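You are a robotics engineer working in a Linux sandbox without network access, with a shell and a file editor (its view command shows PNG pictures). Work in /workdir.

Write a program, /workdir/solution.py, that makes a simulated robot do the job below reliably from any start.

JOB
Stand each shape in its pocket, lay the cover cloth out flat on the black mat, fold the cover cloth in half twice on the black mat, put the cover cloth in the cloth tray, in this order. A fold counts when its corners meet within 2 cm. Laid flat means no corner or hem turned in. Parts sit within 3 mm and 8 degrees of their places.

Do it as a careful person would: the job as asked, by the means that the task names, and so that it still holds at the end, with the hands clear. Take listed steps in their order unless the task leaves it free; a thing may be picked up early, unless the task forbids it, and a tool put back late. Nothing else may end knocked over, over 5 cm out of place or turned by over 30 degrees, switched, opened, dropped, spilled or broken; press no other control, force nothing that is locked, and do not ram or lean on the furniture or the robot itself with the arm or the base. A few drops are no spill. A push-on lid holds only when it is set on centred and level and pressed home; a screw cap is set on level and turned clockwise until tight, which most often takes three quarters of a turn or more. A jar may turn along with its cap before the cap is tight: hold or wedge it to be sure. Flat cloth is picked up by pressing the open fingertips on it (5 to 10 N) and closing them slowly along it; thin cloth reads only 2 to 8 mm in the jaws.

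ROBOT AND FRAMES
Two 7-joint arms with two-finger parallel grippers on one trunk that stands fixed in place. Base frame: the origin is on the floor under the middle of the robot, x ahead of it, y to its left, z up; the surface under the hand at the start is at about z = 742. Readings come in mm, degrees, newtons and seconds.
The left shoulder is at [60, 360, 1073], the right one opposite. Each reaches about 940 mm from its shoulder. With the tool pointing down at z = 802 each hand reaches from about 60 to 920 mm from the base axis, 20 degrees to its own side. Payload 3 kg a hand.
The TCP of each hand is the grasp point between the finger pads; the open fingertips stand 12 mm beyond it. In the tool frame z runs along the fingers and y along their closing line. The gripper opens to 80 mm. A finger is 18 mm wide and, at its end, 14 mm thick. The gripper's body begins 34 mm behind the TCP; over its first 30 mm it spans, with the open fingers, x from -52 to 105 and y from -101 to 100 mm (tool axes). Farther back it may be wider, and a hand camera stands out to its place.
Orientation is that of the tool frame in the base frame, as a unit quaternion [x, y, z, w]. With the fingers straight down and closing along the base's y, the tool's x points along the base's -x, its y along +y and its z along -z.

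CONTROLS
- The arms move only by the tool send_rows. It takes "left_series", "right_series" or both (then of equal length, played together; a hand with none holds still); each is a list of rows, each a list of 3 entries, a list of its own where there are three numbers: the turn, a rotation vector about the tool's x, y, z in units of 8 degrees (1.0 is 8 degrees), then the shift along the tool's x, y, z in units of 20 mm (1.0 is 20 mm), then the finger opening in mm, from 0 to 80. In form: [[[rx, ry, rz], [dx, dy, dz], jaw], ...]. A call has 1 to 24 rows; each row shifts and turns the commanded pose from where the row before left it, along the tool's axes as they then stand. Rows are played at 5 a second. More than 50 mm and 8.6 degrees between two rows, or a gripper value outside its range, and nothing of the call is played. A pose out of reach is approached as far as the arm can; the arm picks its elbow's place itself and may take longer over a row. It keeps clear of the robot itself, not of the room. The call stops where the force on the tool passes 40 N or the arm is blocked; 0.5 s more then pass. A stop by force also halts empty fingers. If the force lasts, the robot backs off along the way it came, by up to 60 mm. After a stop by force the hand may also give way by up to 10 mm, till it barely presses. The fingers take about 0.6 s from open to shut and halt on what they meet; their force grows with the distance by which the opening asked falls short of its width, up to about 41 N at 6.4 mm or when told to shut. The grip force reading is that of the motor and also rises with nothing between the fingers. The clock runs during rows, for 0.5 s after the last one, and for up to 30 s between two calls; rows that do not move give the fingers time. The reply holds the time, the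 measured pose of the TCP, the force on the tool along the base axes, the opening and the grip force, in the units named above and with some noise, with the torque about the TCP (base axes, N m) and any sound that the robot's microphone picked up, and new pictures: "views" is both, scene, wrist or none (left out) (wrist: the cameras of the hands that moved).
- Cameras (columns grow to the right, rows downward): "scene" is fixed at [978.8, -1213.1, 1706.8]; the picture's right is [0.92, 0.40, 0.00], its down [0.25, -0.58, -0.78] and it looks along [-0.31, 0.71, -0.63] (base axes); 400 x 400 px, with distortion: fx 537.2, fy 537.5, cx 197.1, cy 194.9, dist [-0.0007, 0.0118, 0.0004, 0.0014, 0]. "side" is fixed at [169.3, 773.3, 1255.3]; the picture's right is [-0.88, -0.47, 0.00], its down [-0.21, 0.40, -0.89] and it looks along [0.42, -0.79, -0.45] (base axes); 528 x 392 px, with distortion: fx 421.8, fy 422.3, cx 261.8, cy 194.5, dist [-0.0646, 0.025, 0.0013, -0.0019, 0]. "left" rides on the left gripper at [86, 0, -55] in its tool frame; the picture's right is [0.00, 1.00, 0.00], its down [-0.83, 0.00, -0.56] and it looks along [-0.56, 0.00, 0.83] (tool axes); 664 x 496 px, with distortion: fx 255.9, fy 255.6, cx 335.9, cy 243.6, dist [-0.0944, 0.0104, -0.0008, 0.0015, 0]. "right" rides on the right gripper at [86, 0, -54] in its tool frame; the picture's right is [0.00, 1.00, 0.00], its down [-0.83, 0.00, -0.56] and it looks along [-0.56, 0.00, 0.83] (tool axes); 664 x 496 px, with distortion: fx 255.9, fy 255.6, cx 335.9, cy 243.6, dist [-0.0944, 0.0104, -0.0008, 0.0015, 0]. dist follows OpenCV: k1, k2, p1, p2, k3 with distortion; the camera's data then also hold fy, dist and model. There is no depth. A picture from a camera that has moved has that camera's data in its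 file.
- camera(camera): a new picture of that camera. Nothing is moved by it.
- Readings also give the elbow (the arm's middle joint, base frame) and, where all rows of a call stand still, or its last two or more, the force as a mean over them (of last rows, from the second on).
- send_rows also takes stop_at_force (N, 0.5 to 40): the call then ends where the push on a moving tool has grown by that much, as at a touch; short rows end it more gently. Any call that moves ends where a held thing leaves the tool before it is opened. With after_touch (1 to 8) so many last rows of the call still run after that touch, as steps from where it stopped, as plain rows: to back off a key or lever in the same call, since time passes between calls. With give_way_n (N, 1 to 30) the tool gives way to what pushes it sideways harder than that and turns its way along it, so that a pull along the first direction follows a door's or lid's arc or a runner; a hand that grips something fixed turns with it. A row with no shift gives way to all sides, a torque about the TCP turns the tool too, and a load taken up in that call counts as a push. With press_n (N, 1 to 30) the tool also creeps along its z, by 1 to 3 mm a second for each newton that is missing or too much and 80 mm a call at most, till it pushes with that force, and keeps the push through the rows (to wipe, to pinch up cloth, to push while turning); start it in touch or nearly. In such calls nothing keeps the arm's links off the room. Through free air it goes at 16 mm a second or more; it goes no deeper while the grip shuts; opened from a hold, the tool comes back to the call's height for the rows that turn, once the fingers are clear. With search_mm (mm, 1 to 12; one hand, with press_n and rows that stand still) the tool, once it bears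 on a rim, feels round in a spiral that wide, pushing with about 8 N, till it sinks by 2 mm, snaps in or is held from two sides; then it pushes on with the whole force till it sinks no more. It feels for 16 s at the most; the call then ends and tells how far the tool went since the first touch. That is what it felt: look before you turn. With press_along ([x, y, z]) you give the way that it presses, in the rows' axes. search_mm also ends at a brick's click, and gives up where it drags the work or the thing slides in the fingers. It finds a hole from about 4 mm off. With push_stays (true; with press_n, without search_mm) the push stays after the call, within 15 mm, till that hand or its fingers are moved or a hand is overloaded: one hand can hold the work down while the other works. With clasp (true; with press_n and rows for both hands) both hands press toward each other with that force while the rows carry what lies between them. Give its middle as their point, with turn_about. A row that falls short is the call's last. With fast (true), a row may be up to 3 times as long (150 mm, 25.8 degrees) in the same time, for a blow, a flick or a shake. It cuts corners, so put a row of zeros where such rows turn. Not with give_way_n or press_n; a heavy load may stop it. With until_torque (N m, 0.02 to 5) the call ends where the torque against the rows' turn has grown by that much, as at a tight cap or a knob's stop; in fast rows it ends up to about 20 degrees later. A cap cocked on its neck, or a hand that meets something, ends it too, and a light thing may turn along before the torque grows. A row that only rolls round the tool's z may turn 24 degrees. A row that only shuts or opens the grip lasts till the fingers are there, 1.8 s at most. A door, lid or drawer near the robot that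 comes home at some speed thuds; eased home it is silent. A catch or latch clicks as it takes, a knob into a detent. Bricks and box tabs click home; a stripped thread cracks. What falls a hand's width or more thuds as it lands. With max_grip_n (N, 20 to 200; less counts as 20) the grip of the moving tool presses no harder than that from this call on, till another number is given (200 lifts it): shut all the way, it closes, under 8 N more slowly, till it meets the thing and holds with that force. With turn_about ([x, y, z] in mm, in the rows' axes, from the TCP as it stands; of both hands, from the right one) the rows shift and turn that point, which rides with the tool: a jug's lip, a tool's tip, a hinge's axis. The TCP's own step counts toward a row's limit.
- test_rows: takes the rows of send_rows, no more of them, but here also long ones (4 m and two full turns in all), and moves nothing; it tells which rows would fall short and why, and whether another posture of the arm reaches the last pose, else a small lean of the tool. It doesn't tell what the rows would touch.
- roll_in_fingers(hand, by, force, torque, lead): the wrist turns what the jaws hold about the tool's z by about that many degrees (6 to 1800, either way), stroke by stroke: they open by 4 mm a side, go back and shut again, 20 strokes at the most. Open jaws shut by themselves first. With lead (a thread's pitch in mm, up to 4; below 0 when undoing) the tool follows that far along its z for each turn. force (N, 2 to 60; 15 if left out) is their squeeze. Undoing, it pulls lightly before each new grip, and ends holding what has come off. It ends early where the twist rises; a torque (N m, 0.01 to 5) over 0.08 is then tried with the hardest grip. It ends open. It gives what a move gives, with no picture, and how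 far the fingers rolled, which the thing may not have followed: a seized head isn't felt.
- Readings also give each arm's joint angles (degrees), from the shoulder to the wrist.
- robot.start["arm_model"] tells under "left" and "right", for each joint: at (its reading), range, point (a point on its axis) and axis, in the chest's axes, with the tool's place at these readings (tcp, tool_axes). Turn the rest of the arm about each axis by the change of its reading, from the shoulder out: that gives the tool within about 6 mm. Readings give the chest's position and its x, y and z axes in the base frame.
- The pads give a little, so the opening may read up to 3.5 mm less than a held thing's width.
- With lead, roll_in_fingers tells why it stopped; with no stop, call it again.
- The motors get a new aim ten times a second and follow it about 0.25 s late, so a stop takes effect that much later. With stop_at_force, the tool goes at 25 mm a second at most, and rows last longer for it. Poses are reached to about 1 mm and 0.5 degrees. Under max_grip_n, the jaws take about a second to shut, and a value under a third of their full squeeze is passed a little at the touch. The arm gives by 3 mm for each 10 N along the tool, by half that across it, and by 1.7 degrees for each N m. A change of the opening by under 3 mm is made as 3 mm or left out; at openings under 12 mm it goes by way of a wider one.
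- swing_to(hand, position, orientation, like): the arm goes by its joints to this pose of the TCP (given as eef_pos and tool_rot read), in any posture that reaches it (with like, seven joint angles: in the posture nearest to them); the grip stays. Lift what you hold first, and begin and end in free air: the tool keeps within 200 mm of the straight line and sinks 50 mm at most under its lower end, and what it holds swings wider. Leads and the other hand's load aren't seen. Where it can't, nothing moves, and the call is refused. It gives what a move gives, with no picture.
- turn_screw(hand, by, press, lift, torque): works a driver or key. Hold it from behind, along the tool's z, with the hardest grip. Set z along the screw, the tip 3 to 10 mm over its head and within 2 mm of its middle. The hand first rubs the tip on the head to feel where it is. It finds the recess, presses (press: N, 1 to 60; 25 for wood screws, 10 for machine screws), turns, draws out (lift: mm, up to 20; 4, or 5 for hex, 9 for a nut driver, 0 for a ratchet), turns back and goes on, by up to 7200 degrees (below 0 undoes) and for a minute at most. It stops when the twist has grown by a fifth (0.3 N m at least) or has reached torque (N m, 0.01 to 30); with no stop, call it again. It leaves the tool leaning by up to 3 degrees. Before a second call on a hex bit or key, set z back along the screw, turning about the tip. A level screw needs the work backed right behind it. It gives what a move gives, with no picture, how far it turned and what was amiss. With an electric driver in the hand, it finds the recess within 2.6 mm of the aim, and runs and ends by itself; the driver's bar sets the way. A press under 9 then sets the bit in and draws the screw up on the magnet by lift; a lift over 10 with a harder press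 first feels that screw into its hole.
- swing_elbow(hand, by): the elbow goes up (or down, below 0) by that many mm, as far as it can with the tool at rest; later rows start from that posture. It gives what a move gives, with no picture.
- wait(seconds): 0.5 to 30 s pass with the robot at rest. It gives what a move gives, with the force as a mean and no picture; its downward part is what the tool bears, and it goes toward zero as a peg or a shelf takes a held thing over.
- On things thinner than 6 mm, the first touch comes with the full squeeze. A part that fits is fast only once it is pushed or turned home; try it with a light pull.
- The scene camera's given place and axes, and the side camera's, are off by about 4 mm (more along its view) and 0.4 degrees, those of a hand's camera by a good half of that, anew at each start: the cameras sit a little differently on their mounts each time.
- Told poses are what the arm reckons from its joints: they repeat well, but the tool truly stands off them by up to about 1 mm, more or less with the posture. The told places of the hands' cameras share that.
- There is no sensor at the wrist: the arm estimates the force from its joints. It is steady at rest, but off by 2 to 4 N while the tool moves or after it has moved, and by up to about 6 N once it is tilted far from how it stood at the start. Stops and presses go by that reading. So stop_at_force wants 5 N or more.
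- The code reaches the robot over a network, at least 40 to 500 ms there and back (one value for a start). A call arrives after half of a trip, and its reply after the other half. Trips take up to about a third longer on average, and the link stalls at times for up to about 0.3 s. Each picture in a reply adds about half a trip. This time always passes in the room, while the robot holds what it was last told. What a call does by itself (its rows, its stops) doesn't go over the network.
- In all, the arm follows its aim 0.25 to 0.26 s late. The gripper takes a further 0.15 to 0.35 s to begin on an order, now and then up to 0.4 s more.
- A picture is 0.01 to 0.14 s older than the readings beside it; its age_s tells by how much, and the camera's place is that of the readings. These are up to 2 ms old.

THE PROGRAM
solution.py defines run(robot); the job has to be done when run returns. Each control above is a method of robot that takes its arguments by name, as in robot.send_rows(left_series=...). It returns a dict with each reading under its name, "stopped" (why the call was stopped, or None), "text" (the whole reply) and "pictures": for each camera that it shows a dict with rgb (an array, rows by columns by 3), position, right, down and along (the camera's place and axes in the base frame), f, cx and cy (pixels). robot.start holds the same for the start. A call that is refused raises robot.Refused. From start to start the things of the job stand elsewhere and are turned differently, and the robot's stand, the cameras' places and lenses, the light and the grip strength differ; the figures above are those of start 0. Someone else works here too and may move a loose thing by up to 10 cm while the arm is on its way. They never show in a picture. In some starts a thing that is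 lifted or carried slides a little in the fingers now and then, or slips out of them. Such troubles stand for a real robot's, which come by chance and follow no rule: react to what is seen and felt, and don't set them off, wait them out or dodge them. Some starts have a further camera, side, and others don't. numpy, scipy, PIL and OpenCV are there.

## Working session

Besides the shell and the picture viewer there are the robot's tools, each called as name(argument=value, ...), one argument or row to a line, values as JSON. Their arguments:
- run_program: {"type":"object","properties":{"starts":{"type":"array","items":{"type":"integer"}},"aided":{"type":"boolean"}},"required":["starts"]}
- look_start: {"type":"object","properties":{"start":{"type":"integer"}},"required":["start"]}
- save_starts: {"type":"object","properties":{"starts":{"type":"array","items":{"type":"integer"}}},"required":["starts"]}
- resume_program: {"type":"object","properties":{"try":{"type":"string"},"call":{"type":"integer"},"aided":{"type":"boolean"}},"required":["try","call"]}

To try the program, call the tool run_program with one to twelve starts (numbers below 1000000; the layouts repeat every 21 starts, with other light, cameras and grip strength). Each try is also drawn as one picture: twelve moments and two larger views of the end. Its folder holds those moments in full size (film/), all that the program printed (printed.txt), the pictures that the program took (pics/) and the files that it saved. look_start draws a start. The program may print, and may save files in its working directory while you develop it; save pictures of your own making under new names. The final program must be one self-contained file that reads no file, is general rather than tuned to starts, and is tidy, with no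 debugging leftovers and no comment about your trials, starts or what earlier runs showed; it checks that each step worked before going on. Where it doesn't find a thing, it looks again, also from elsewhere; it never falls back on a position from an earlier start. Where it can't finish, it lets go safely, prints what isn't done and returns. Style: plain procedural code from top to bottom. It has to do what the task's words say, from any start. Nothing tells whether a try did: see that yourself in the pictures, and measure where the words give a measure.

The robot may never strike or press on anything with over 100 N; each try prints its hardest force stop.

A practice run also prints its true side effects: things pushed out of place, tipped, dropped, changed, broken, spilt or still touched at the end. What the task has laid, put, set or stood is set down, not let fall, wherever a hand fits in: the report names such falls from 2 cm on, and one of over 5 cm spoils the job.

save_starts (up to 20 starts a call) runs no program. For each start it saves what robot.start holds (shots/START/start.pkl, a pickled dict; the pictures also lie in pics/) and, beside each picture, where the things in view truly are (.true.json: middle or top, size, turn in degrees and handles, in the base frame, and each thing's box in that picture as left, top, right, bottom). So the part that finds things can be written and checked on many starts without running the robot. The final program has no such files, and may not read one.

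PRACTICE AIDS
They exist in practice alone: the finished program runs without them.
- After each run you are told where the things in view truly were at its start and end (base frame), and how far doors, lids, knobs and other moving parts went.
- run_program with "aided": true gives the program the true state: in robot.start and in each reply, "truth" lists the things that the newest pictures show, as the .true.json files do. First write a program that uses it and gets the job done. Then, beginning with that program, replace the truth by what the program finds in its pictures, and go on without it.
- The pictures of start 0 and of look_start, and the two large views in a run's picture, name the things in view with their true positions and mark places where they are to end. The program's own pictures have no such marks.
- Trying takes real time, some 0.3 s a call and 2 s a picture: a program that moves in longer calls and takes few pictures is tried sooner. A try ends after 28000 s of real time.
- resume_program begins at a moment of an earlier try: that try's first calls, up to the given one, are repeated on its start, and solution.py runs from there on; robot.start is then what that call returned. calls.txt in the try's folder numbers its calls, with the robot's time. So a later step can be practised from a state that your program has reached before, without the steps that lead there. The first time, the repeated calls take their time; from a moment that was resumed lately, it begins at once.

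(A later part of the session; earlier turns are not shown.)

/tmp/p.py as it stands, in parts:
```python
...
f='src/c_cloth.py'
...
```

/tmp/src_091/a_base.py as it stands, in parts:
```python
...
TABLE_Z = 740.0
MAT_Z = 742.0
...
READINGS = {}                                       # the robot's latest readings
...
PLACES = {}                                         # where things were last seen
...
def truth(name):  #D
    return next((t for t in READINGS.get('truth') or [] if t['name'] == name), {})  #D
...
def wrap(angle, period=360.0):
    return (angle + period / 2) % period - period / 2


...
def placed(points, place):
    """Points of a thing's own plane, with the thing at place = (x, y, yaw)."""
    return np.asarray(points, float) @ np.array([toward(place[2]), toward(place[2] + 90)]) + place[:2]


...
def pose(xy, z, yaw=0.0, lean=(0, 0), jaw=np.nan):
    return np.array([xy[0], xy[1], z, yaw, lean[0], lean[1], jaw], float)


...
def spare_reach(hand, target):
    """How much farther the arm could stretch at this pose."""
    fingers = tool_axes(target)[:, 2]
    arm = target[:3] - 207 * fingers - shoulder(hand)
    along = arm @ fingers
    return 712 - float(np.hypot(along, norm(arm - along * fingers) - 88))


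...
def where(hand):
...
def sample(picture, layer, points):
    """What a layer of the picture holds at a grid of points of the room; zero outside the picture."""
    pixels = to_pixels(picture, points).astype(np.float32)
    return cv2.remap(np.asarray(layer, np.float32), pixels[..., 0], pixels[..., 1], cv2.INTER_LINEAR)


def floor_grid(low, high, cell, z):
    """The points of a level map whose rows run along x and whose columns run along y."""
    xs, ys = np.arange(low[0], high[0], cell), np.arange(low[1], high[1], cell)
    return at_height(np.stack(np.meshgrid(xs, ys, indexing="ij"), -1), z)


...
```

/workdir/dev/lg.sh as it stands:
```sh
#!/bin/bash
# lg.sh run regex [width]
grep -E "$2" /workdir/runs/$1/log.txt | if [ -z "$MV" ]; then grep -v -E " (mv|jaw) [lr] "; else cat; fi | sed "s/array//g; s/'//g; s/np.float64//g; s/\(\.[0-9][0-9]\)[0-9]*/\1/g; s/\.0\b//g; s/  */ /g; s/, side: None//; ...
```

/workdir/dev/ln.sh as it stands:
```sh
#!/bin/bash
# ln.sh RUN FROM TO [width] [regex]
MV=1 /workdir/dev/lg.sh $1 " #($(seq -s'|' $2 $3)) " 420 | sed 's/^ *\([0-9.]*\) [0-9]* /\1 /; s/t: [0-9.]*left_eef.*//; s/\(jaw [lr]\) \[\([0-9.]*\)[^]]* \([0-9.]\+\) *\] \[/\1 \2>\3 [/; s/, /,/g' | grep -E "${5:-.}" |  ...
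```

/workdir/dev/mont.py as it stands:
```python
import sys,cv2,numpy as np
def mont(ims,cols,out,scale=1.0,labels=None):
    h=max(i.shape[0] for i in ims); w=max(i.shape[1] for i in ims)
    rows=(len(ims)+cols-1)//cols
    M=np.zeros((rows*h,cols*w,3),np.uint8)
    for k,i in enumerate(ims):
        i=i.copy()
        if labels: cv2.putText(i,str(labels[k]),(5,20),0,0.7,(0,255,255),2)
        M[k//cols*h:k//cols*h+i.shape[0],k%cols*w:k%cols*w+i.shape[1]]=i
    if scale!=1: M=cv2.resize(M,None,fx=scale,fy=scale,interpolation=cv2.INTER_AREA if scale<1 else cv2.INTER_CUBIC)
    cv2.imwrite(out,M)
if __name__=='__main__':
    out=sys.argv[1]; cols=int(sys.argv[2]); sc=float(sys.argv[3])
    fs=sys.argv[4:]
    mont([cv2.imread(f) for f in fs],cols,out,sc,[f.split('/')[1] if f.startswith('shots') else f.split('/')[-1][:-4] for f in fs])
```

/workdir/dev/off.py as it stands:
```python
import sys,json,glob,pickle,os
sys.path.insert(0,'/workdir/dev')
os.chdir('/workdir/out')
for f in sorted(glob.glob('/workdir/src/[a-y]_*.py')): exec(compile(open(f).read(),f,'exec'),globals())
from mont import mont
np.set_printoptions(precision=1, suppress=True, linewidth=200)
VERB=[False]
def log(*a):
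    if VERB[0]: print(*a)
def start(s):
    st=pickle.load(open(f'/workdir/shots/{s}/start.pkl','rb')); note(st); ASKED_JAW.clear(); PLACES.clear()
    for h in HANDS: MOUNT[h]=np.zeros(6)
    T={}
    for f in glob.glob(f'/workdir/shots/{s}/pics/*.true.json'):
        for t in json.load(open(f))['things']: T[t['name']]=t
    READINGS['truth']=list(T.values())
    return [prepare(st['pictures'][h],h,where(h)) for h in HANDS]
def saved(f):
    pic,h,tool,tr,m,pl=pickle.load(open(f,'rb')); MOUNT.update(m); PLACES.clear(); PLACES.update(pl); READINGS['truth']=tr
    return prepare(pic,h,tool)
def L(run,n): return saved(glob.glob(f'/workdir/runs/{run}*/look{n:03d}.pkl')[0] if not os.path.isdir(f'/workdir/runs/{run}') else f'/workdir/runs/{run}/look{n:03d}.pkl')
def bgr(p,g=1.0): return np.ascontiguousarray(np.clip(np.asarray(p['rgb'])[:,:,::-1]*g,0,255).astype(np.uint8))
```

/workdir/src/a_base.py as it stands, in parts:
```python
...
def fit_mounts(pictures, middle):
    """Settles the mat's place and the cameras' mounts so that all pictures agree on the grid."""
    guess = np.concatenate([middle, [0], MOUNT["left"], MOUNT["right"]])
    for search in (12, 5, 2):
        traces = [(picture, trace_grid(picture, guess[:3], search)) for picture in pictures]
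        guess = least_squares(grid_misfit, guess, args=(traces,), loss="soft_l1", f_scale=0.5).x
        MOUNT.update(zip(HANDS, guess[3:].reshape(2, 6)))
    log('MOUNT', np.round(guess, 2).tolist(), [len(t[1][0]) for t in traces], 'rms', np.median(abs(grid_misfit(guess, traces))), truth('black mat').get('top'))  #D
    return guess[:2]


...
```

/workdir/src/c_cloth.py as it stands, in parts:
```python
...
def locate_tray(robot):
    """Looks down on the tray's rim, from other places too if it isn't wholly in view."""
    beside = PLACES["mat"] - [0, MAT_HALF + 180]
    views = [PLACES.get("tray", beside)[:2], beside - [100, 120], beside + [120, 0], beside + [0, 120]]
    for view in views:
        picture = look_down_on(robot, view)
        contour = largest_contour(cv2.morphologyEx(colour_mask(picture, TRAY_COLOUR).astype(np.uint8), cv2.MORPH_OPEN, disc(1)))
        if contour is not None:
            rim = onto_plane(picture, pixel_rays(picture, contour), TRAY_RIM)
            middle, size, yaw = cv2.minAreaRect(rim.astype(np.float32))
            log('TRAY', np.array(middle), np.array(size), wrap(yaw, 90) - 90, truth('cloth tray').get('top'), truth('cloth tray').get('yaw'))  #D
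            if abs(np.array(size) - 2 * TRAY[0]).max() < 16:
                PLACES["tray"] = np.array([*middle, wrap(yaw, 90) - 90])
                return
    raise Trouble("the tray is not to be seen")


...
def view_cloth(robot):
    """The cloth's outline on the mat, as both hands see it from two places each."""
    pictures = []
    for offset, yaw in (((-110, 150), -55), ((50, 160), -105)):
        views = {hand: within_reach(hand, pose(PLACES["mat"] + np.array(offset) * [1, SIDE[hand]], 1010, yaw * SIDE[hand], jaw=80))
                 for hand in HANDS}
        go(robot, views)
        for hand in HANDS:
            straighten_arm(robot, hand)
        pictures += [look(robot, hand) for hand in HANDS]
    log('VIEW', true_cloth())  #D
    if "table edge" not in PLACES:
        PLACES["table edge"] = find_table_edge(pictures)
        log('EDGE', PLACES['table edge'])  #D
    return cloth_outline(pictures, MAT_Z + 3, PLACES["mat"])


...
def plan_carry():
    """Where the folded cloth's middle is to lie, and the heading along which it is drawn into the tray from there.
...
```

View /workdir/runs/091_start116/film.png

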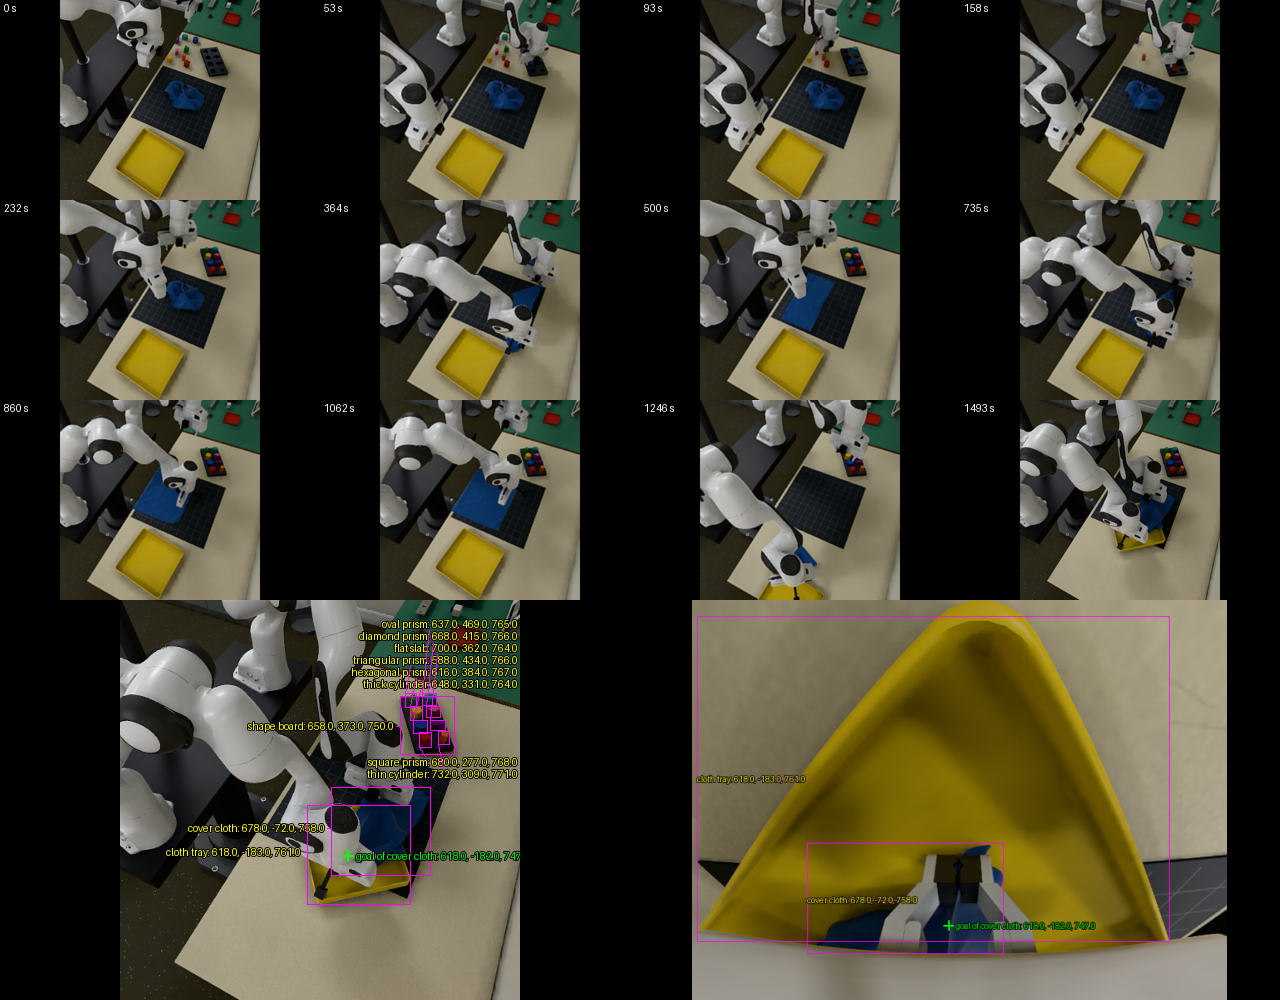

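```bash
cd /workdir && cat dev/v4.py; dev/ln.sh 091_start116 661 712 190 | head -70; ls runs/091_start116 | grep -E "look(66|67|68|69|70)" | tr '\n' ' '; ls runs/091_start116/film
```

```text
# v4.py "RUN:cond;..." [cols] [top,bottom,left,right] [scale]: crops round the fingertips
import sys; A=sys.argv[1:]; sys.argv=sys.argv[:1]
exec(open('/workdir/dev/off.py').read())
box=[int(v) for v in (A[2] if len(A)>2 else '200,440,212,452').split(',')]; sc=float(A[3]) if len(A)>3 else 1.25
ims=[]
for spec in A[0].split(';'):
  r,ns=spec.split(':')
  for n in sorted(int(f.split('look')[1][:-4]) for f in glob.glob('/workdir/runs/'+r+'/look*.pkl')):
    p=saved('/workdir/runs/'+r+'/look%03d.pkl'%n); z=p['tool'][2]
    if not eval(ns): continue
    im=cv2.resize(bgr(p,1.7)[box[0]:box[1],box[2]:box[3]],None,fx=sc,fy=sc,interpolation=cv2.INTER_CUBIC if sc>1 else cv2.INTER_AREA); cv2.putText(im,r[:3]+' #%d %s'%(n,p['hand'][0]),(5,14),0,0.45,(0,0,255),1); ims.append(im)
mont(ims,int(A[1]) if len(A)>1 else 4,'m1.png')
1203.2 #661 MEET 6.53 [421.3 107.9] [416.2 103.8] (0,[])
1208.2 #662 mv r [640,-415,1000,0,-16,0,80] err [-0.7 -1.6 -2.8 -0.2 0.1 0.3] F [-0.2,-0.4,0.6] w 80 0.2 q [14,20,-22,101,6,76,-9] 
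1208.2 #663 TRAY [ 580. -414.7] [248.2 249.4] -96.49 None None
1208.2 #663 CARRY (34,1,34,([ 450.2,-134.4]),(-62.49),([ 644. ,-506.5]))
1212 #664 mv r [513,12,830,90,0,0,80] err [-1.9 -0. 1. 0.1 -0.2 0.1] F [0.1,-0.6,1.5] w 80 0 q [36,28,3,120,-2,33,-49] 
1213.4 #665 mv r [513,12,759,90,0,0,80] err [0.5 0.2 0. 0.1 0.1 0.1] F [0.7,-0.3,2] w 80 0 q [36,37,3,117,-4,26,-48] 
1215.1 #666 jaw r 80>80 [513.8,12.6,756.7] F [-0.6,-1.4,8.8] w 80 0 
1218.7 #667 mv r [450,-134,757,72,0,0,80] err [1.1 1.7 0.2 0.2 0. 0. ] F [1.6,4.3,9] w 80 0 q [30,25,0,144,0,11,-42] 
1219.9 #668 mv r [451,-133,850,72,0,0,80] err [-2. -1.7 -4.2 0. 0. 0. ] F [0.8,-0.7,0.7] w 80 0.1 q [30,9,0,147,0,24,-42] 
1222.9 #669 mv l [470,130,1010,-55,0,0,80] err [ 0.6 0. -0.7 0.4 -0.2 -0. ] F [-0.5,-1,-0.7] w 80 0 q [22,-9,7,138,2,50,-26] 
1222.9 #669 mv r [470,-170,1010,55,0,0,80] err [ 0.4 1.1 0. 0. 0.2 -0.2] F [1.7,-0.5,0.3] w 80 0.1 q [26,-12,-1,142,0,50,-30] 
1226.2 #672 mv l [630,140,1010,-105,0,0,80] err [-0.5 -0.7 0.8 -0.1 -0.1 0.1] F [0,-0.8,-0.3] w 80 0 q [17,14,4,109,-1,57,-83] 
1226.2 #672 mv r [630,-180,1010,105,0,0,80] err [-0.1 -0.7 -0.8 -0.1 0. 0.3] F [-0.9,-1.5,1.1] w 80 0 q [22,12,-5,113,1,55,-88] 
1226.2 #674 VIEW {}
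1226.2 #674 FLAT? 187 [[ 570.5 -66.9] [ 388.8 -14.6] [ 334. -198.4] [ 509.8 -247.7]] [189.1 191.8 182.6 190.6] 4.91
1229.8 #675 mv r [499,-233,850,117,0,0,56] err [-0.7 -1. 1.1 -0.1 -0.5 -0.1] F [1.2,1,0.3] w 56 0.1 q [19,9,-3,146,1,26,-102] 
1232.2 #676 mv r [499,-233,759,117,0,0,56] err [ 0.3 -0.4 0.5 -0.1 0.2 0. ] F [1.3,0.6,2.2] w 56 0 q [20,25,-3,143,6,12,-106] 
1233.8 #677 jaw r 56>56 [500.3,-234,755.8] F [0.5,0.1,3.9] w 56 0.1 
1238.4 #678 jaw r 56.>12. [500.4,-233.3,755.7] F [0.8,-1,5.4] w 11.2 2.1 
1240.1 #679 jaw r [0] [499,-233.7,755.9] F [-0.3,-0.9,3.3] w 3.4 23 
1240.1 #679 PINCHED [3.4] {}
1246.6 #682 mv r [644,-507,768,125,0,0,0] err [ 1.4 -0.3 0. 0.1 0.2 -0.1] F [-0.1,-0.3,0.8] w 3.4 23.4 q [-10,38,-4,114,5,28,-142] 
1248 #683 jaw r 22>22 [644.7,-506.7,767.6] F [0.3,-0.2,0.6] w 21.5 0 
1249.9 #684 mv r [645,-507,850,125,0,0,22] err [ 0. 0.1 -0.5 0. 0. 0. ] F [1,-0.6,0.3] w 21.5 0.1 q [-10,28,-4,116,3,36,-141] 
1254.9 #685 mv r [640,-415,1000,0,-16,0,80] err [ 0.8 0.2 0.2 0.2 -0.1 -0.1] F [-0.4,0,0.5] w 79.6 0.2 q [15,21,-23,101,6,76,-10] 
1254.9 #686 INTRAY {} 205
1254.9 #686 TROUBLE the cloth does not lie neatly in the tray
1256.5 #687 jaw l [50] [629.4,139.4,1010.5] F [0.1,-0.2,-0.9] w 50 0.1 
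1257.3 #688 mv l [629,139,1010,-105,0,0,50] err [0. 0. 0. 0. 0. 0.] F [-0.1,-0.1,-0.6] w 50 0.1 q [17,14,4,109,-1,57,-83] 
1257.3 #688 mv r [641,-414,1000,0,-16,0,80] err [0. 0. 0.1 0. 0. 0. ] F [-0.2,-0.1,0.5] w 79.6 0.1 q [15,21,-23,101,6,76,-10] 
1261.9 #689 mv l [430,430,1000,0,0,0,50] err [ 1.1 0.3 -1.2 0. 0.2 0.2] F [-0.4,-1.4,0.1] w 50 0.1 q [-4,-24,-7,155,-4,49,-8] 
1263.2 #690 jaw r [50] [640.8,-414.3,1000] F [-0.4,-0.7,0.9] w 49.6 0 
1264 #691 mv l [431,430,999,0,0,0,50] err [0. 0. 0. 0. 0. 0.] F [-0.2,-1.2,-0.3] w 50 0.1 q [-4,-25,-7,155,-4,49,-8] 
1264 #691 mv r [641,-414,1000,0,-16,0,50] err [0. 0. 0.1 0. 0. 0. ] F [-0.3,-0.6,0.9] w 49.6 0 q [15,21,-23,101,6,76,-10] 
1266.8 #692 mv r [430,-430,1000,0,0,0,50] err [ 0.1 1.2 0.1 -0.2 0. 0.2] F [0.5,-0.9,0.4] w 49.6 0 q [14,-27,-25,155,-14,51,1] 
1270 #693 mv r [640,-415,1000,0,-16,0,80] err [-0.2 -0.9 0. -0.3 -0.2 0. ] F [0.5,-0.2,0.7] w 79.6 0 q [17,21,-25,101,7,76,-10] 
1270 #694 TRAIL right [ 660.9 -473.4 756. -32. 0. 0. nan]
1273.2 #695 mv r [661,-473,880,-32,0,0,40] err [ 0.6 0. 0.3 0.4 0.1 -0. ] F [0.6,-1.1,1.6] w 39.5 0.2 q [16,29,-28,113,19,43,8] 
1274.8 #696 mv r [661,-473,759,-32,0,0,40] err [ 0.9 -0.2 2.7 -0.2 0.3 -0.2] F [0.2,-1.2,7.1] w 39.5 0.2 q [10,42,-21,110,27,32,4] 
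1276.5 #697 jaw r 40>40 [661.9,-473.2,761.2] F [-0.2,-0.6,9] w 39.5 0 
1280.4 #698 jaw r 39.5>12. [662.8,-473.6,760.6] F [0.7,-1.2,8.7] w 16.7 14.4 
1281.8 #699 jaw r [0] [662.1,-473.3,761.1] F [1.7,-0.7,4.9] w 8.4 22.1 
1281.8 #699 PINCHED [8.4] {}
1282.6 #700 jaw l [50] [431.1,430.1,998.9] F [-0.2,-0.7,-0.4] w 50 0.1 
1284 #701 mv l [431,430,999,0,0,0,50] err [ 0. -0.1 0. 0. 0. 0. ] F [0.5,-1,0.6] w 50 0.1 q [-4,-25,-7,155,-4,49,-8] 
1284 #701 mv r [662,-473,880,-32,0,0,0] err [-1.1 -0.1 -2.1 0.1 0. 0.5] F [0.3,0.1,-2.7] w 8.4 21.8 q [15,28,-27,113,19,42,9] 
1291.5 #703 mv r [513,-131,787,90,0,0,0] err [-0.5 -0.1 -0.9 -0.3 -0.2 -0.4] F [0.7,0.4,-1] w 8.2 22.1 q [30,25,-3,134,3,21,-65] 
1293.2 #704 jaw r [50] [512.8,-131.4,786] F [0.3,0.1,0.3] w 50.2 0.1 
1295.2 #705 mv l [431,430,999,0,0,0,50] err [-0.1 -0.1 0. -0. 0. 0. ] F [0,-0.7,0.4] w 50 0 q [-4,-25,-7,155,-4,49,-8] 
1295.2 #705 mv r [513,-131,880,90,0,0,50] err [ 0.5 0.9 -1.1 0. 0. 0. ] F [-0.4,-0.1,0.6] w 50.2 0 q [30,12,-3,136,1,33,-64] 
1298.6 #706 mv r [430,-430,1000,0,0,0,50] err [-0.2 0.2 1. 0.2 0.1 -0.3] F [2.5,-0.2,0.5] w 50.2 0.1 q [6,-26,-17,155,-10,50,-3] 
1301.1 #707 mv r [640,-415,1000,0,-16,0,80] err [0.6 0.4 0.1 0.3 0.2 0.2] F [0,0.2,0.7] w 80 0 q [9,20,-16,101,4,76,-8] 
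1303.6 #709 mv l [470,130,1010,-55,0,0,80] err [-1. -0.6 0.9 -0.3 -0.1 -0.1] F [-0.3,0.5,-0.1] w 80 0 q [21,-9,9,138,2,51,-27] 
1303.6 #709 mv r [470,-170,1010,55,0,0,80] err [ 0.5 0.9 0.6 -0.3 0. 0. ] F [0.7,-1.2,1.5] w 80 0.1 q [24,-12,1,142,0,50,-30] 
1306.8 #712 mv l [630,140,1010,-105,0,0,80] err [0.3 1.2 0.3 0.5 0.3 0.2] F [-0.2,-1.3,-0.2] w 80 0.2 q [16,14,6,110,-2,56,-82] 
1306.8 #712 mv r [630,-180,1010,105,0,0,80] err [ 0.6 -0.1 -1.4 -0.1 -0.2 -0.1] F [-0.2,-0.3,1] w 80 0.1 q [20,12,-3,112,1,56,-88] 

look661.pkl look663.pkl look670.pkl look671.pkl look673.pkl look674.pkl look680.pkl look686.pkl look694.pkl look708.pkl 00_0s.png
01_53s.png
02_93s.png
03_158s.png
04_232s.png
05_364s.png
06_500s.png
07_735s.png
08_860s.png
09_1062s.png
10_1246s.png
11_1493s.png
```

```bash
cd /workdir && python3 dev/v4.py "091_start116:n in (663,671,674,680,686,708)" 3 "0,496,0,664" 0.66
```

```text
(no output)
```

View /workdir/out/m1.png

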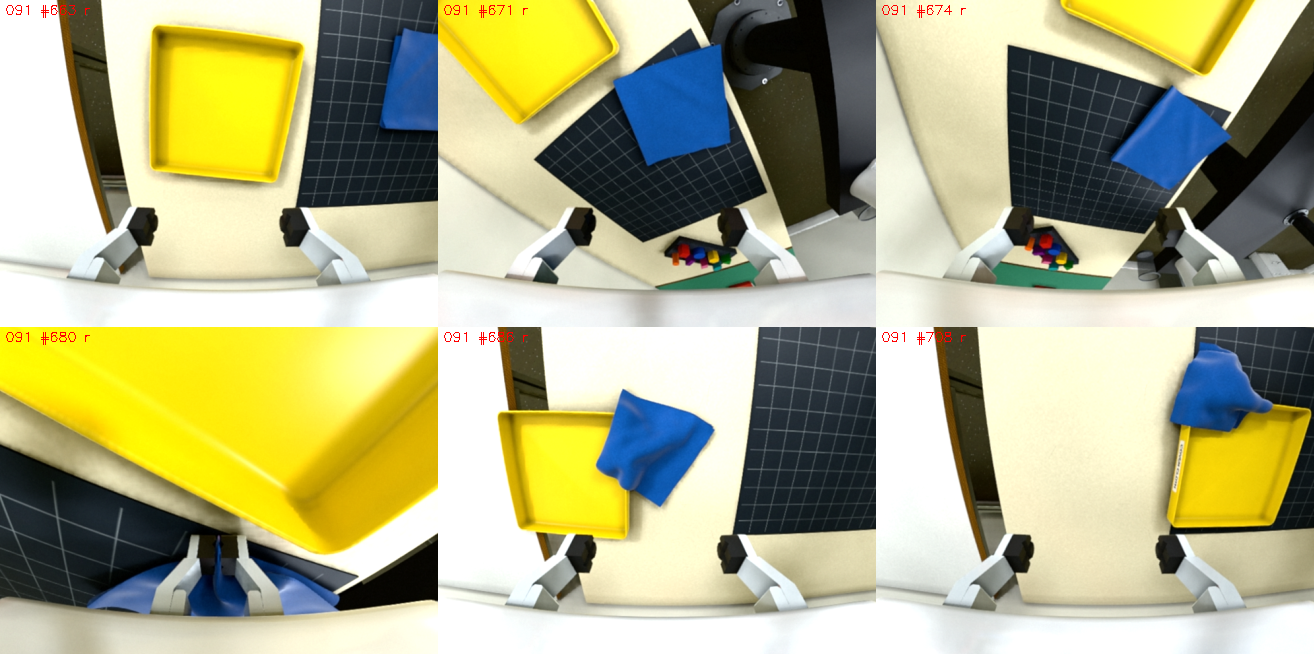

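```bash
cd /workdir && grep -hE "CARRY|INTRAY" -H runs/*/log.txt | sed -E 's/runs.//; s/.log.txt: *[0-9.]* *[0-9]*//; s/np.float64|array//g' | cut -c1-170 | tail -32; grep -H " EDGE" runs/*/log.txt | sed -E 's/runs.//; s/.log.txt:.*EDGE//' | tail -22 | tr '\n' ';'; python3 dev/v4.py "091_start109:n in (272,273,285,286,350,351,363,364,685,686,840,841)" 4 "0,400,100,560" 0.7
```

```text
046_start5 #179 INTRAY ([[603, -363, 741], [674, -449, 745], [675, -433, 754], [594, -345, 762]], 0.28, 781.0)
064_start6 #47 INTRAY ([[755, -491, 745], [747, -501, 750], [737, -476, 746], [753, -492, 746]], 0.27, 769.0)
072_start6 #11 CARRY (34.0, -1, 34, ([ 831.7, -327.3]), (-125.72109985351562), ([ 586.8, -667.9]))
072_start6 #34 INTRAY ([[747, -495, 745], [751, -499, 750], [750, -494, 747], [745, -494, 746]], 0.25, 762.0) 230
074_start13 #53 CARRY (32.0, 1, 32, ([ 441.2, -367.6]), (-58.98247528076172), ([ 654. , -721.4]))
074_start13 #78 INTRAY ([[514, -524, 745], [507, -532, 746], [510, -532, 748], [520, -537, 752]], 0.24, 767.0) 220
075_start6 #361 CARRY (34.0, -1, 34, ([ 831.3, -327.1]), (-125.64906311035156), ([ 586.8, -668.1]))
075_start6 #383 INTRAY ([[745, -497, 745], [744, -498, 751], [746, -493, 747], [744, -494, 746]], 0.25, 767.0) 230
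091_start109 #912 CARRY (40.0, -1, 40, ([ 755.6, -209. ]), (-122.36427640914917), ([ 517.8, -584.3]))
091_start109 #936 INTRAY {} 236
091_start116 #663 CARRY (34.0, 1, 34, ([ 450.2, -134.4]), (-62.490234375), ([ 644. , -506.5]))
091_start116 #686 INTRAY {} 205
045_start2 446.2277415545201;045_start3 345.353926453309;045_start5 396.49155692253964;046_start13 346.5746590516652;046_start16 246.23557224673698;046_start2 446.1870813720534;046_start5 396.3534838933124;056_start0 395.7138450177505;056_start13 346.61447052622793;056_start16 246.38450891861999;056_start6 496.48235080290317;057_start0 395.78979359646587;057_start16 246.28715012762655;073_start13 346.51924690029;073_start7 395.5072436447592;075_start6 496.40641977205155;077_start9 445.949706234048;085_start43 445.8691819896171;085_start44 446.0471706833596;089_start45 346.14509226049177;091_start109 395.49893770593724;091_start116 345.5955412361276;
```

View /workdir/out/m1.png

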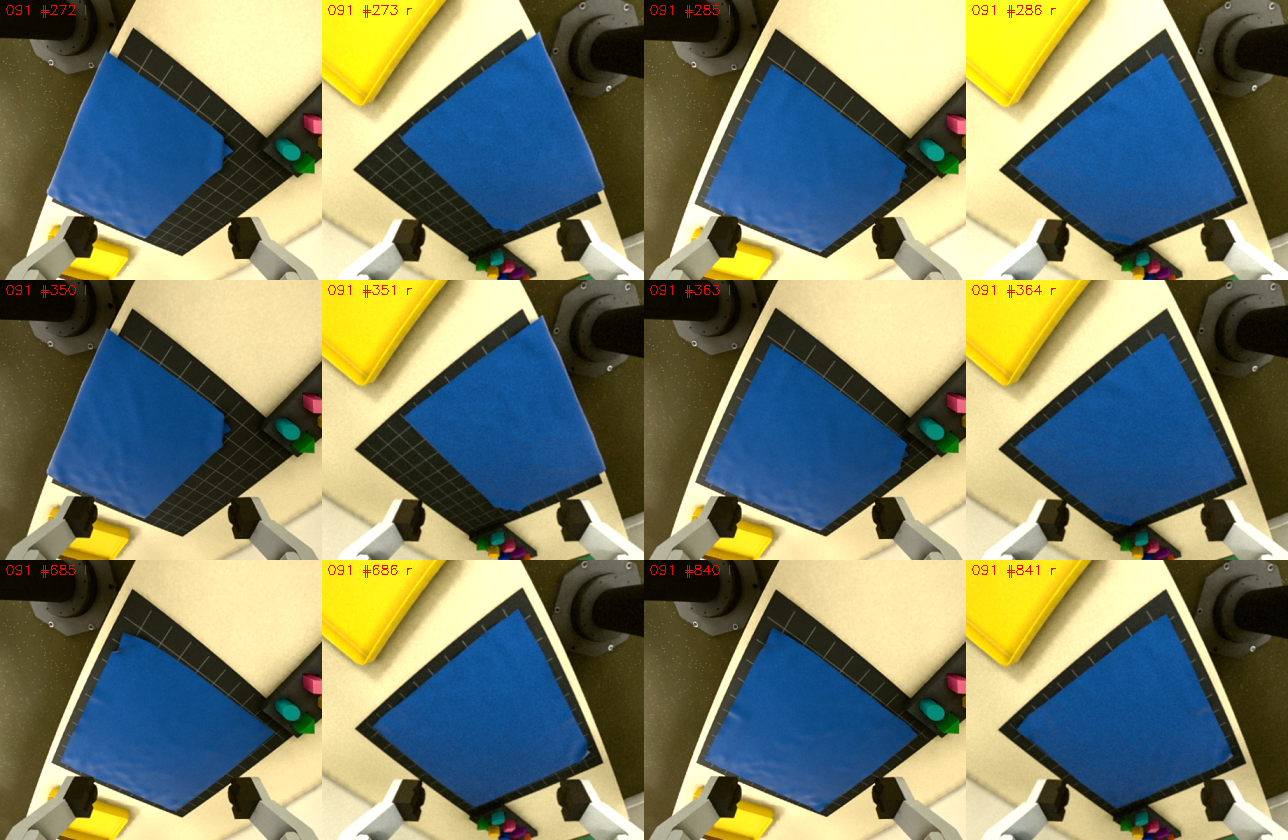

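```bash
cd /workdir && for r in 056_start0 056_start13 056_start16 056_start6 057_start0 057_start16 073_start13 073_start7 075_start6 077_start9 085_start43 085_start44 089_start45 091_start109 091_start116; do echo -n "$r: "; grep -E "SWING|FLAT\? draw" runs/$r/log.txt | sed -E 's/^ *[0-9.]* *[0-9]* #//; s/\[ +/[/g' | awk '/SWING/{s=$3" "$9; n=0; next} {n++; if(n==1) printf "\n   #%s %s ->", $1, s; printf " %d", $8}' | sed -E 's/\.[0-9]+//g' | tr -d '\n'; echo; done; dev/ln.sh 091_start109 255 276 170 | grep -v " r " | head -30
```

```text
056_start0:    #165 [743 [381 -> 12 40
056_start13: 
056_start16: 
056_start6:    #65 [844 345 -> 10 15   #117 [844 348 -> 7 6 5
057_start0:    #247 [743 [381 -> 18 21   #319 [743 [381 -> 14 15
057_start16:    #229 [594 351 -> 25 19   #393 [594 345 -> 8 7
073_start13:    #222 [694 343 -> 13 14   #277 [694 351 -> 10 10
073_start7:    #309 [743 347 -> 6 7
075_start6:    #211 [844 345 -> 8 12 12   #276 [844 338 -> 5 7 6
077_start9:    #65 [793 341 -> 25 25   #117 [793 340 -> 8 11   #299 [793 352 -> 11 12
085_start43:    #261 [793 338 -> 9 10   #546 [793 345 -> 20
085_start44:    #228 [794. 337 -> 6 6   #300 [794. 350 -> 7 8   #467 [794. 348 -> 18 15   #519 [794. 345 -> 0 9
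089_start45:    #233 [694 346 -> 7 11   #366 [694 347 -> 16 16   #420 [694 343 -> 5 8
091_start109:    #276 [743 [381 -> 13 27   #354 [743 [381 -> 19 23   #429 [743 [381 -> 16 29   #506 [743 [381 -> 21 0   #563 [743 [381 -> 4 17   #619 [743 [381 -> 0 28   #675 [743 [381 -> 4 16   #831 [743 [381 -> 8 0
091_start116:    #248 [693 346 -> 6 9   #470 [693 350 -> 24 19   #527 [693 343 -> 16 16   #582 [693 349 -> 6 8
428.6 #255 VIEW {}
428.6 #255 FLAT? [[ 806. 110.6] [ 502.4 133. ] [ 478.2 -231.7] [ 797.5 -266.1]] [304.4 365.5 321.2 376.8] 6.17 829
428.6 #255 CHOSE 48.22 [([547.4,121.4]),([ 525.8,-224. ])] True
431.6 #256 mv l [547,121,880,-94,0,0,41] err [ 1.2 0.7 0.2 -0.1 -0.1 0.1] F [-0.1,-3.6,0.8] w 41 0.1 q [14,16,11,129,-5,36,-64] 
433.2 #257 mv l [547,121,759,-94,0,0,41] err [-0.2 0. -0.1 -0.2 -0.1 0.1] F [0.7,-1.7,2] w 41 0 q [19,33,6,126,-9,21,-61] 
434.9 #258 jaw l 41>41 [547.6,121,755.6] F [-2,-2.1,9.9] w 41 0.1 
437.5 #259 jaw l 41.>12. [547.6,120.6,755.6] F [-0.7,-3.4,9.9] w 11 0.9 
443.1 #260 jaw l [0] [546.6,121.1,755.7] F [0.2,-3.8,3.4] w 2.7 2.5 
444.2 #261 jaw l 6.2>0 [546.6,121.1,755.7] F [0.2,-3.7,3.7] w 2.3 23.1 
444.2 #261 PINCHED [2.3,1.9] {}
445.9 #262 mv l [547,121,880,-93,0,0,0] err [ 0.3 0. -0.1 0.2 -0. -0.2] F [1.1,-2.2,-1] w 2.3 22.6 q [16,16,10,129,-5,35,-64] 
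448.1 #263 mv l [600,103,1130,-90,0,0,0] err [ 0.5 -0.7 -0.2 -0.3 -0.4 0.1] F [0.7,-2.3,-0.5] w 2.3 22.8 q [14,7,12,100,-2,73,-64] 
449.4 #264 stopped: stopped in row 1 (left hand): the force on the tool changed by as much as was asked; 
449.4 #264 mv l [600,194,1130,-90,0,0,0] err [ 0.2 -86. 1. 0. -0.3 0. ] F [0.6,-5.7,-0.1] w 2.3 23.1 q [14,7,12,101,-1,72,-64] stopped in row 1 (left hand): the force on 
449.4 #264 STRETCHED 350.60
450.1 #265 mv l [600,105,1130,-90,0,0,0] err [ 0.1 1. -1.4 -0. 0.4 0.2] F [0.7,-2.8,1] w 2.3 22.9 q [14,6,12,102,-2,71,-64] 
451.5 #266 mv l [547,93,1092,-90,0,0,0] err [-0.2 -0. 0.7 0. -0.3 0. ] F [1.1,-2.4,1.9] w 2.3 23 q [16,1,13,114,0,65,-61] 
453.6 #267 SWING [743.5 -82. ] [381.5 -82. ] [381.5 -82. ] 350.60 {}
456.9 #268 mv l [381,93,787,-90,0,0,0] err [ 0.6 -0.3 -0.1 -0.2 0.2 -0. ] F [1.2,-3.9,1.3] w 2.3 23 q [26,17,11,151,-15,12,-39] 
458.1 #269 jaw l [40] [382.3,93.1,786.8] F [0.2,-3.7,1] w 40.3 0 
459.1 #270 mv l [382,93,850,-90,0,0,40] err [ 0.5 0. -1. 0. -0.1 -0.1] F [0.9,-4.6,0.1] w 40.3 0 q [20,5,18,153,-4,22,-47] 
460.7 #271 mv l [519,80,1010,-55,0,0,80] err [-1.2 0.1 1.2 0.2 0.1 -0.3] F [-0.1,-3,-0.1] w 80 0.1 q [17,2,15,125,0,52,-23] 
462.9 #274 mv l [679,90,1010,-105,0,0,80] err [ 0.7 -0.6 -0.3 -0.4 -0.1 0.2] F [-1.1,-2.3,0.1] w 80 0.1 q [11,26,15,92,-8,63,-77] 
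462.9 #276 VIEW {}
462.9 #276 FLAT? draw [289.6 368.1 291.8 373.3] 13.55 [119.3 5.2]
```

```bash
cd /workdir && cat dev/off.py | head -40; cat > dev/v6.py <<'EOF'
# v6.py RUN:n,n,... cols scale : top-down map of the mat from the 4 looks ending at call n (left half from left camera)
import sys; A=sys.argv[1:]; sys.argv=sys.argv[:1]
exec(open('/workdir/dev/off.py').read())
ims=[]
for spec in A[0].split(';'):
  r,ns=spec.split(':')
  have=sorted(int(f.split('look')[1][:-4]) for f in glob.glob('/workdir/runs/'+r+'/look*.pkl'))
  for n in map(int,ns.split(',')):
    ps=[saved('/workdir/runs/'+r+'/look%03d.pkl'%k) for k in [k for k in have if k<=n][-2:]]
    g=floor_grid(PLACES['mat']-[250,240],PLACES['mat']+240,1/float(A[2]),MAT_Z+2)
    a,b=[sample(p,bgr(p,1.5),g) for p in ps]
    a[:,:a.shape[1]//2]=b[:,:a.shape[1]//2]
    im=np.ascontiguousarray(a[::-1,::-1].clip(0,255).astype(np.uint8)); cv2.putText(im,r+' #%d'%n,(5,14),0,0.45,(0,0,255),1); ims.append(im)
mont(ims,int(A[1]),'m1.png')
EOF
python3 dev/v6.py "091_start109:255,276,289,429,563,575;091_start116:470,482,527,539,582,594" 4 0.66
```

```text
import sys,json,glob,pickle,os
sys.path.insert(0,'/workdir/dev')
os.chdir('/workdir/out')
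for f in sorted(glob.glob('/workdir/src/[a-y]_*.py')): exec(compile(open(f).read(),f,'exec'),globals())
from mont import mont
np.set_printoptions(precision=1, suppress=True, linewidth=200)
VERB=[False]
def log(*a):
    if VERB[0]: print(*a)
def start(s):
    st=pickle.load(open(f'/workdir/shots/{s}/start.pkl','rb')); note(st); ASKED_JAW.clear(); PLACES.clear()
    for h in HANDS: MOUNT[h]=np.zeros(6)
    T={}
    for f in glob.glob(f'/workdir/shots/{s}/pics/*.true.json'):
        for t in json.load(open(f))['things']: T[t['name']]=t
    READINGS['truth']=list(T.values())
    return [prepare(st['pictures'][h],h,where(h)) for h in HANDS]
def saved(f):
    pic,h,tool,tr,m,pl=pickle.load(open(f,'rb')); MOUNT.update(m); PLACES.clear(); PLACES.update(pl); READINGS['truth']=tr
    return prepare(pic,h,tool)
def L(run,n): return saved(glob.glob(f'/workdir/runs/{run}*/look{n:03d}.pkl')[0] if not os.path.isdir(f'/workdir/runs/{run}') else f'/workdir/runs/{run}/look{n:03d}.pkl')
def bgr(p,g=1.0): return np.ascontiguousarray(np.clip(np.asarray(p['rgb'])[:,:,::-1]*g,0,255).astype(np.uint8))
```

View /workdir/out/m1.png

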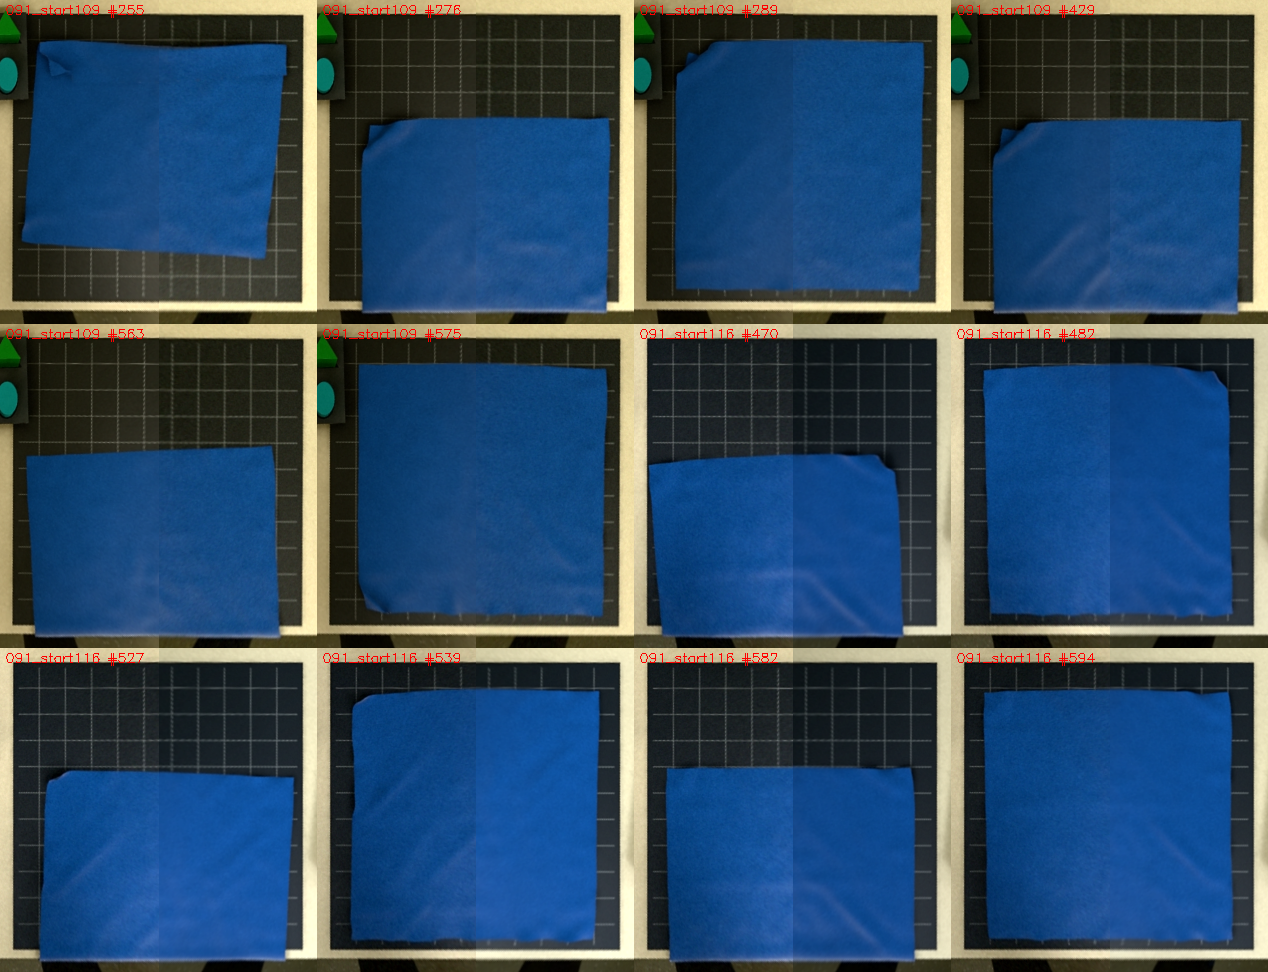

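```bash
cd /workdir && cat > /tmp/t1.py <<'EOF'
exec(open('/workdir/dev/off.py').read())
ims=[]
for s in range(21):
    ps=start(s); m=truth('black mat')['top']; t=truth('cloth tray')
    if not t: start(s+21); t=truth('cloth tray')
    tray=np.array([*t['top'][:2],wrap(t['yaw'],90)-90]); PLACES.update(mat=np.array(m[:2]),tray=tray); PLACES['table edge']=m[0]-234
    sp,way,goal=plan_carry()
    c=[placed((-125,-125*sd),tray) for sd in (-1,1)]
    print(s,np.array(m[:2]).astype(int),tray.astype(int),'plan',int(way-tray[2]),'far corner',c[0].astype(int),int(spare_reach('right',pose(c[0],800))),'near corner',c[1].astype(int),'from edge',int(c[1][0]-PLACES['table edge']))
    g=floor_grid(np.array([m[0]-300,-850]),np.array([m[0]+520,m[1]+250]),4.0,TABLE_Z)
    sc=dict(READINGS['pictures']['scene'],hand='left'); sc['position']=np.array(sc['position'])
    a=sample(sc,bgr(sc,1.4),g); ps=start(s); b=sample(ps[1],bgr(ps[1],1.4)*ps[1]['free'][...,None],g)
    a=np.where(b.sum(2,keepdims=True)>0,b,a)
    im=cv2.resize(np.ascontiguousarray(a[::-1,::-1].clip(0,255).astype(np.uint8)),(215,165)); cv2.putText(im,str(s),(5,14),0,0.45,(0,0,255),1); ims.append(im)
mont(ims,6,'m1.png')
EOF
python3 /tmp/t1.py; for r in 072_start6 074_start13 075_start6 091_start109; do grep PINCHED runs/$r/log.txt | tail -1 | cut -c1-50; done
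```

```text
0 [ 630 -170] [ 631 -571  -85] plan -32 far corner [ 744 -435] 107 near corner [ 495 -457] from edge 99
 402.7  237 #27 PINCHED [3.2] ([[888, -230, 743], 
 669.0 1619 #71 PINCHED [3.6] ([[386, -263, 743], 
 634.9 1438 #377 PINCHED [3.0] ([[893, -236, 743],
1617.9 4048 #929 PINCHED [3.0] {}Traceback (most recent call last):
  File "/tmp/t1.py", line 6, in <module>
    tray=np.array([*t['top'][:2],wrap(t['yaw'],90)-90]); PLACES.update(mat=np.array(m[:2]),tray=tray); PLACES['table edge']=m[0]-234
                    ~^^^^^^^
KeyError: 'top'
```

View /workdir/out/m1.png

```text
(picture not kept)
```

```bash
cd /workdir && sed -i "s/\*t\['top'\]\[:2\]/*(t.get('top') or t['centre'])[:2]/" /tmp/t1.py && python3 /tmp/t1.py
```

```text
0 [ 630 -170] [ 631 -571  -85] plan -32 far corner [ 744 -435] 107 near corner [ 495 -457] from edge 99
1 [ 680 -170] [ 641 -596 -108] plan 36 far corner [ 798 -515] 41 near corner [ 560 -438] from edge 114
2 [ 680 -170] [ 675 -579  -98] plan 34 far corner [ 816 -472] 32 near corner [ 568 -437] from edge 122
3 [580 -70] [ 510 -473  -79] plan -42 far corner [ 608 -326] 245 near corner [ 363 -374] from edge 17
4 [630 -70] [ 579 -492  -82] plan -40 far corner [ 685 -350] 170 near corner [ 437 -385] from edge 41
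5 [630 -70] [ 572 -492 -102] plan -32 far corner [ 720 -395] 134 near corner [ 475 -343] from edge 79
6 [ 730 -170] [ 661 -587  -92] plan -34 far corner [ 790 -466] 58 near corner [ 540 -457] from edge 44
7 [ 630 -220] [ 677 -607 -100] plan 42 far corner [ 821 -505] 21 near corner [ 575 -462] from edge 179
8 [ 630 -120] [ 665 -544 -110] plan 42 far corner [ 825 -469] 23 near corner [ 590 -383] from edge 194
9 [680 -70] [ 708 -458  -81] plan 32 far corner [ 811 -314] 43 near corner [ 564 -354] from edge 118
10 [580 -70] [ 559 -477  -71] plan -42 far corner [ 636 -318] 217 near corner [ 400 -399] from edge 54
11 [580 -20] [ 579 -415  -96] plan 34 far corner [ 716 -303] 137 near corner [ 467 -277] from edge 121
12 [630 -70] [ 557 -464  -91] plan -40 far corner [ 684 -341] 171 near corner [ 434 -336] from edge 38
13 [ 580 -220] [ 580 -637  -91] plan 32 far corner [ 707 -514] 130 near corner [ 457 -509] from edge 111
14 [ 630 -120] [ 598 -512  -91] plan -34 far corner [ 725 -389] 130 near corner [ 475 -384] from edge 79
15 [ 680 -170] [ 587 -536  -89] plan -42 far corner [ 709 -408] 144 near corner [ 459 -413] from edge 13
16 [480 -70] [ 555 -467  -99] plan 42 far corner [ 698 -363] 158 near corner [ 451 -323] from edge 205
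17 [630 -70] [ 679 -461  -95] plan 40 far corner [ 814 -347] 42 near corner [ 565 -325] from edge 169
18 [ 580 -120] [ 618 -526 -100] plan 42 far corner [ 762 -424] 90 near corner [ 516 -381] from edge 170
19 [680 -70] [ 630 -466 -104] plan 32 far corner [ 781 -374] 74 near corner [ 538 -314] from edge 92
20 [630 -70] [ 645 -489 -102] plan 40 far corner [ 793 -392] 62 near corner [ 548 -340] from edge 152
```

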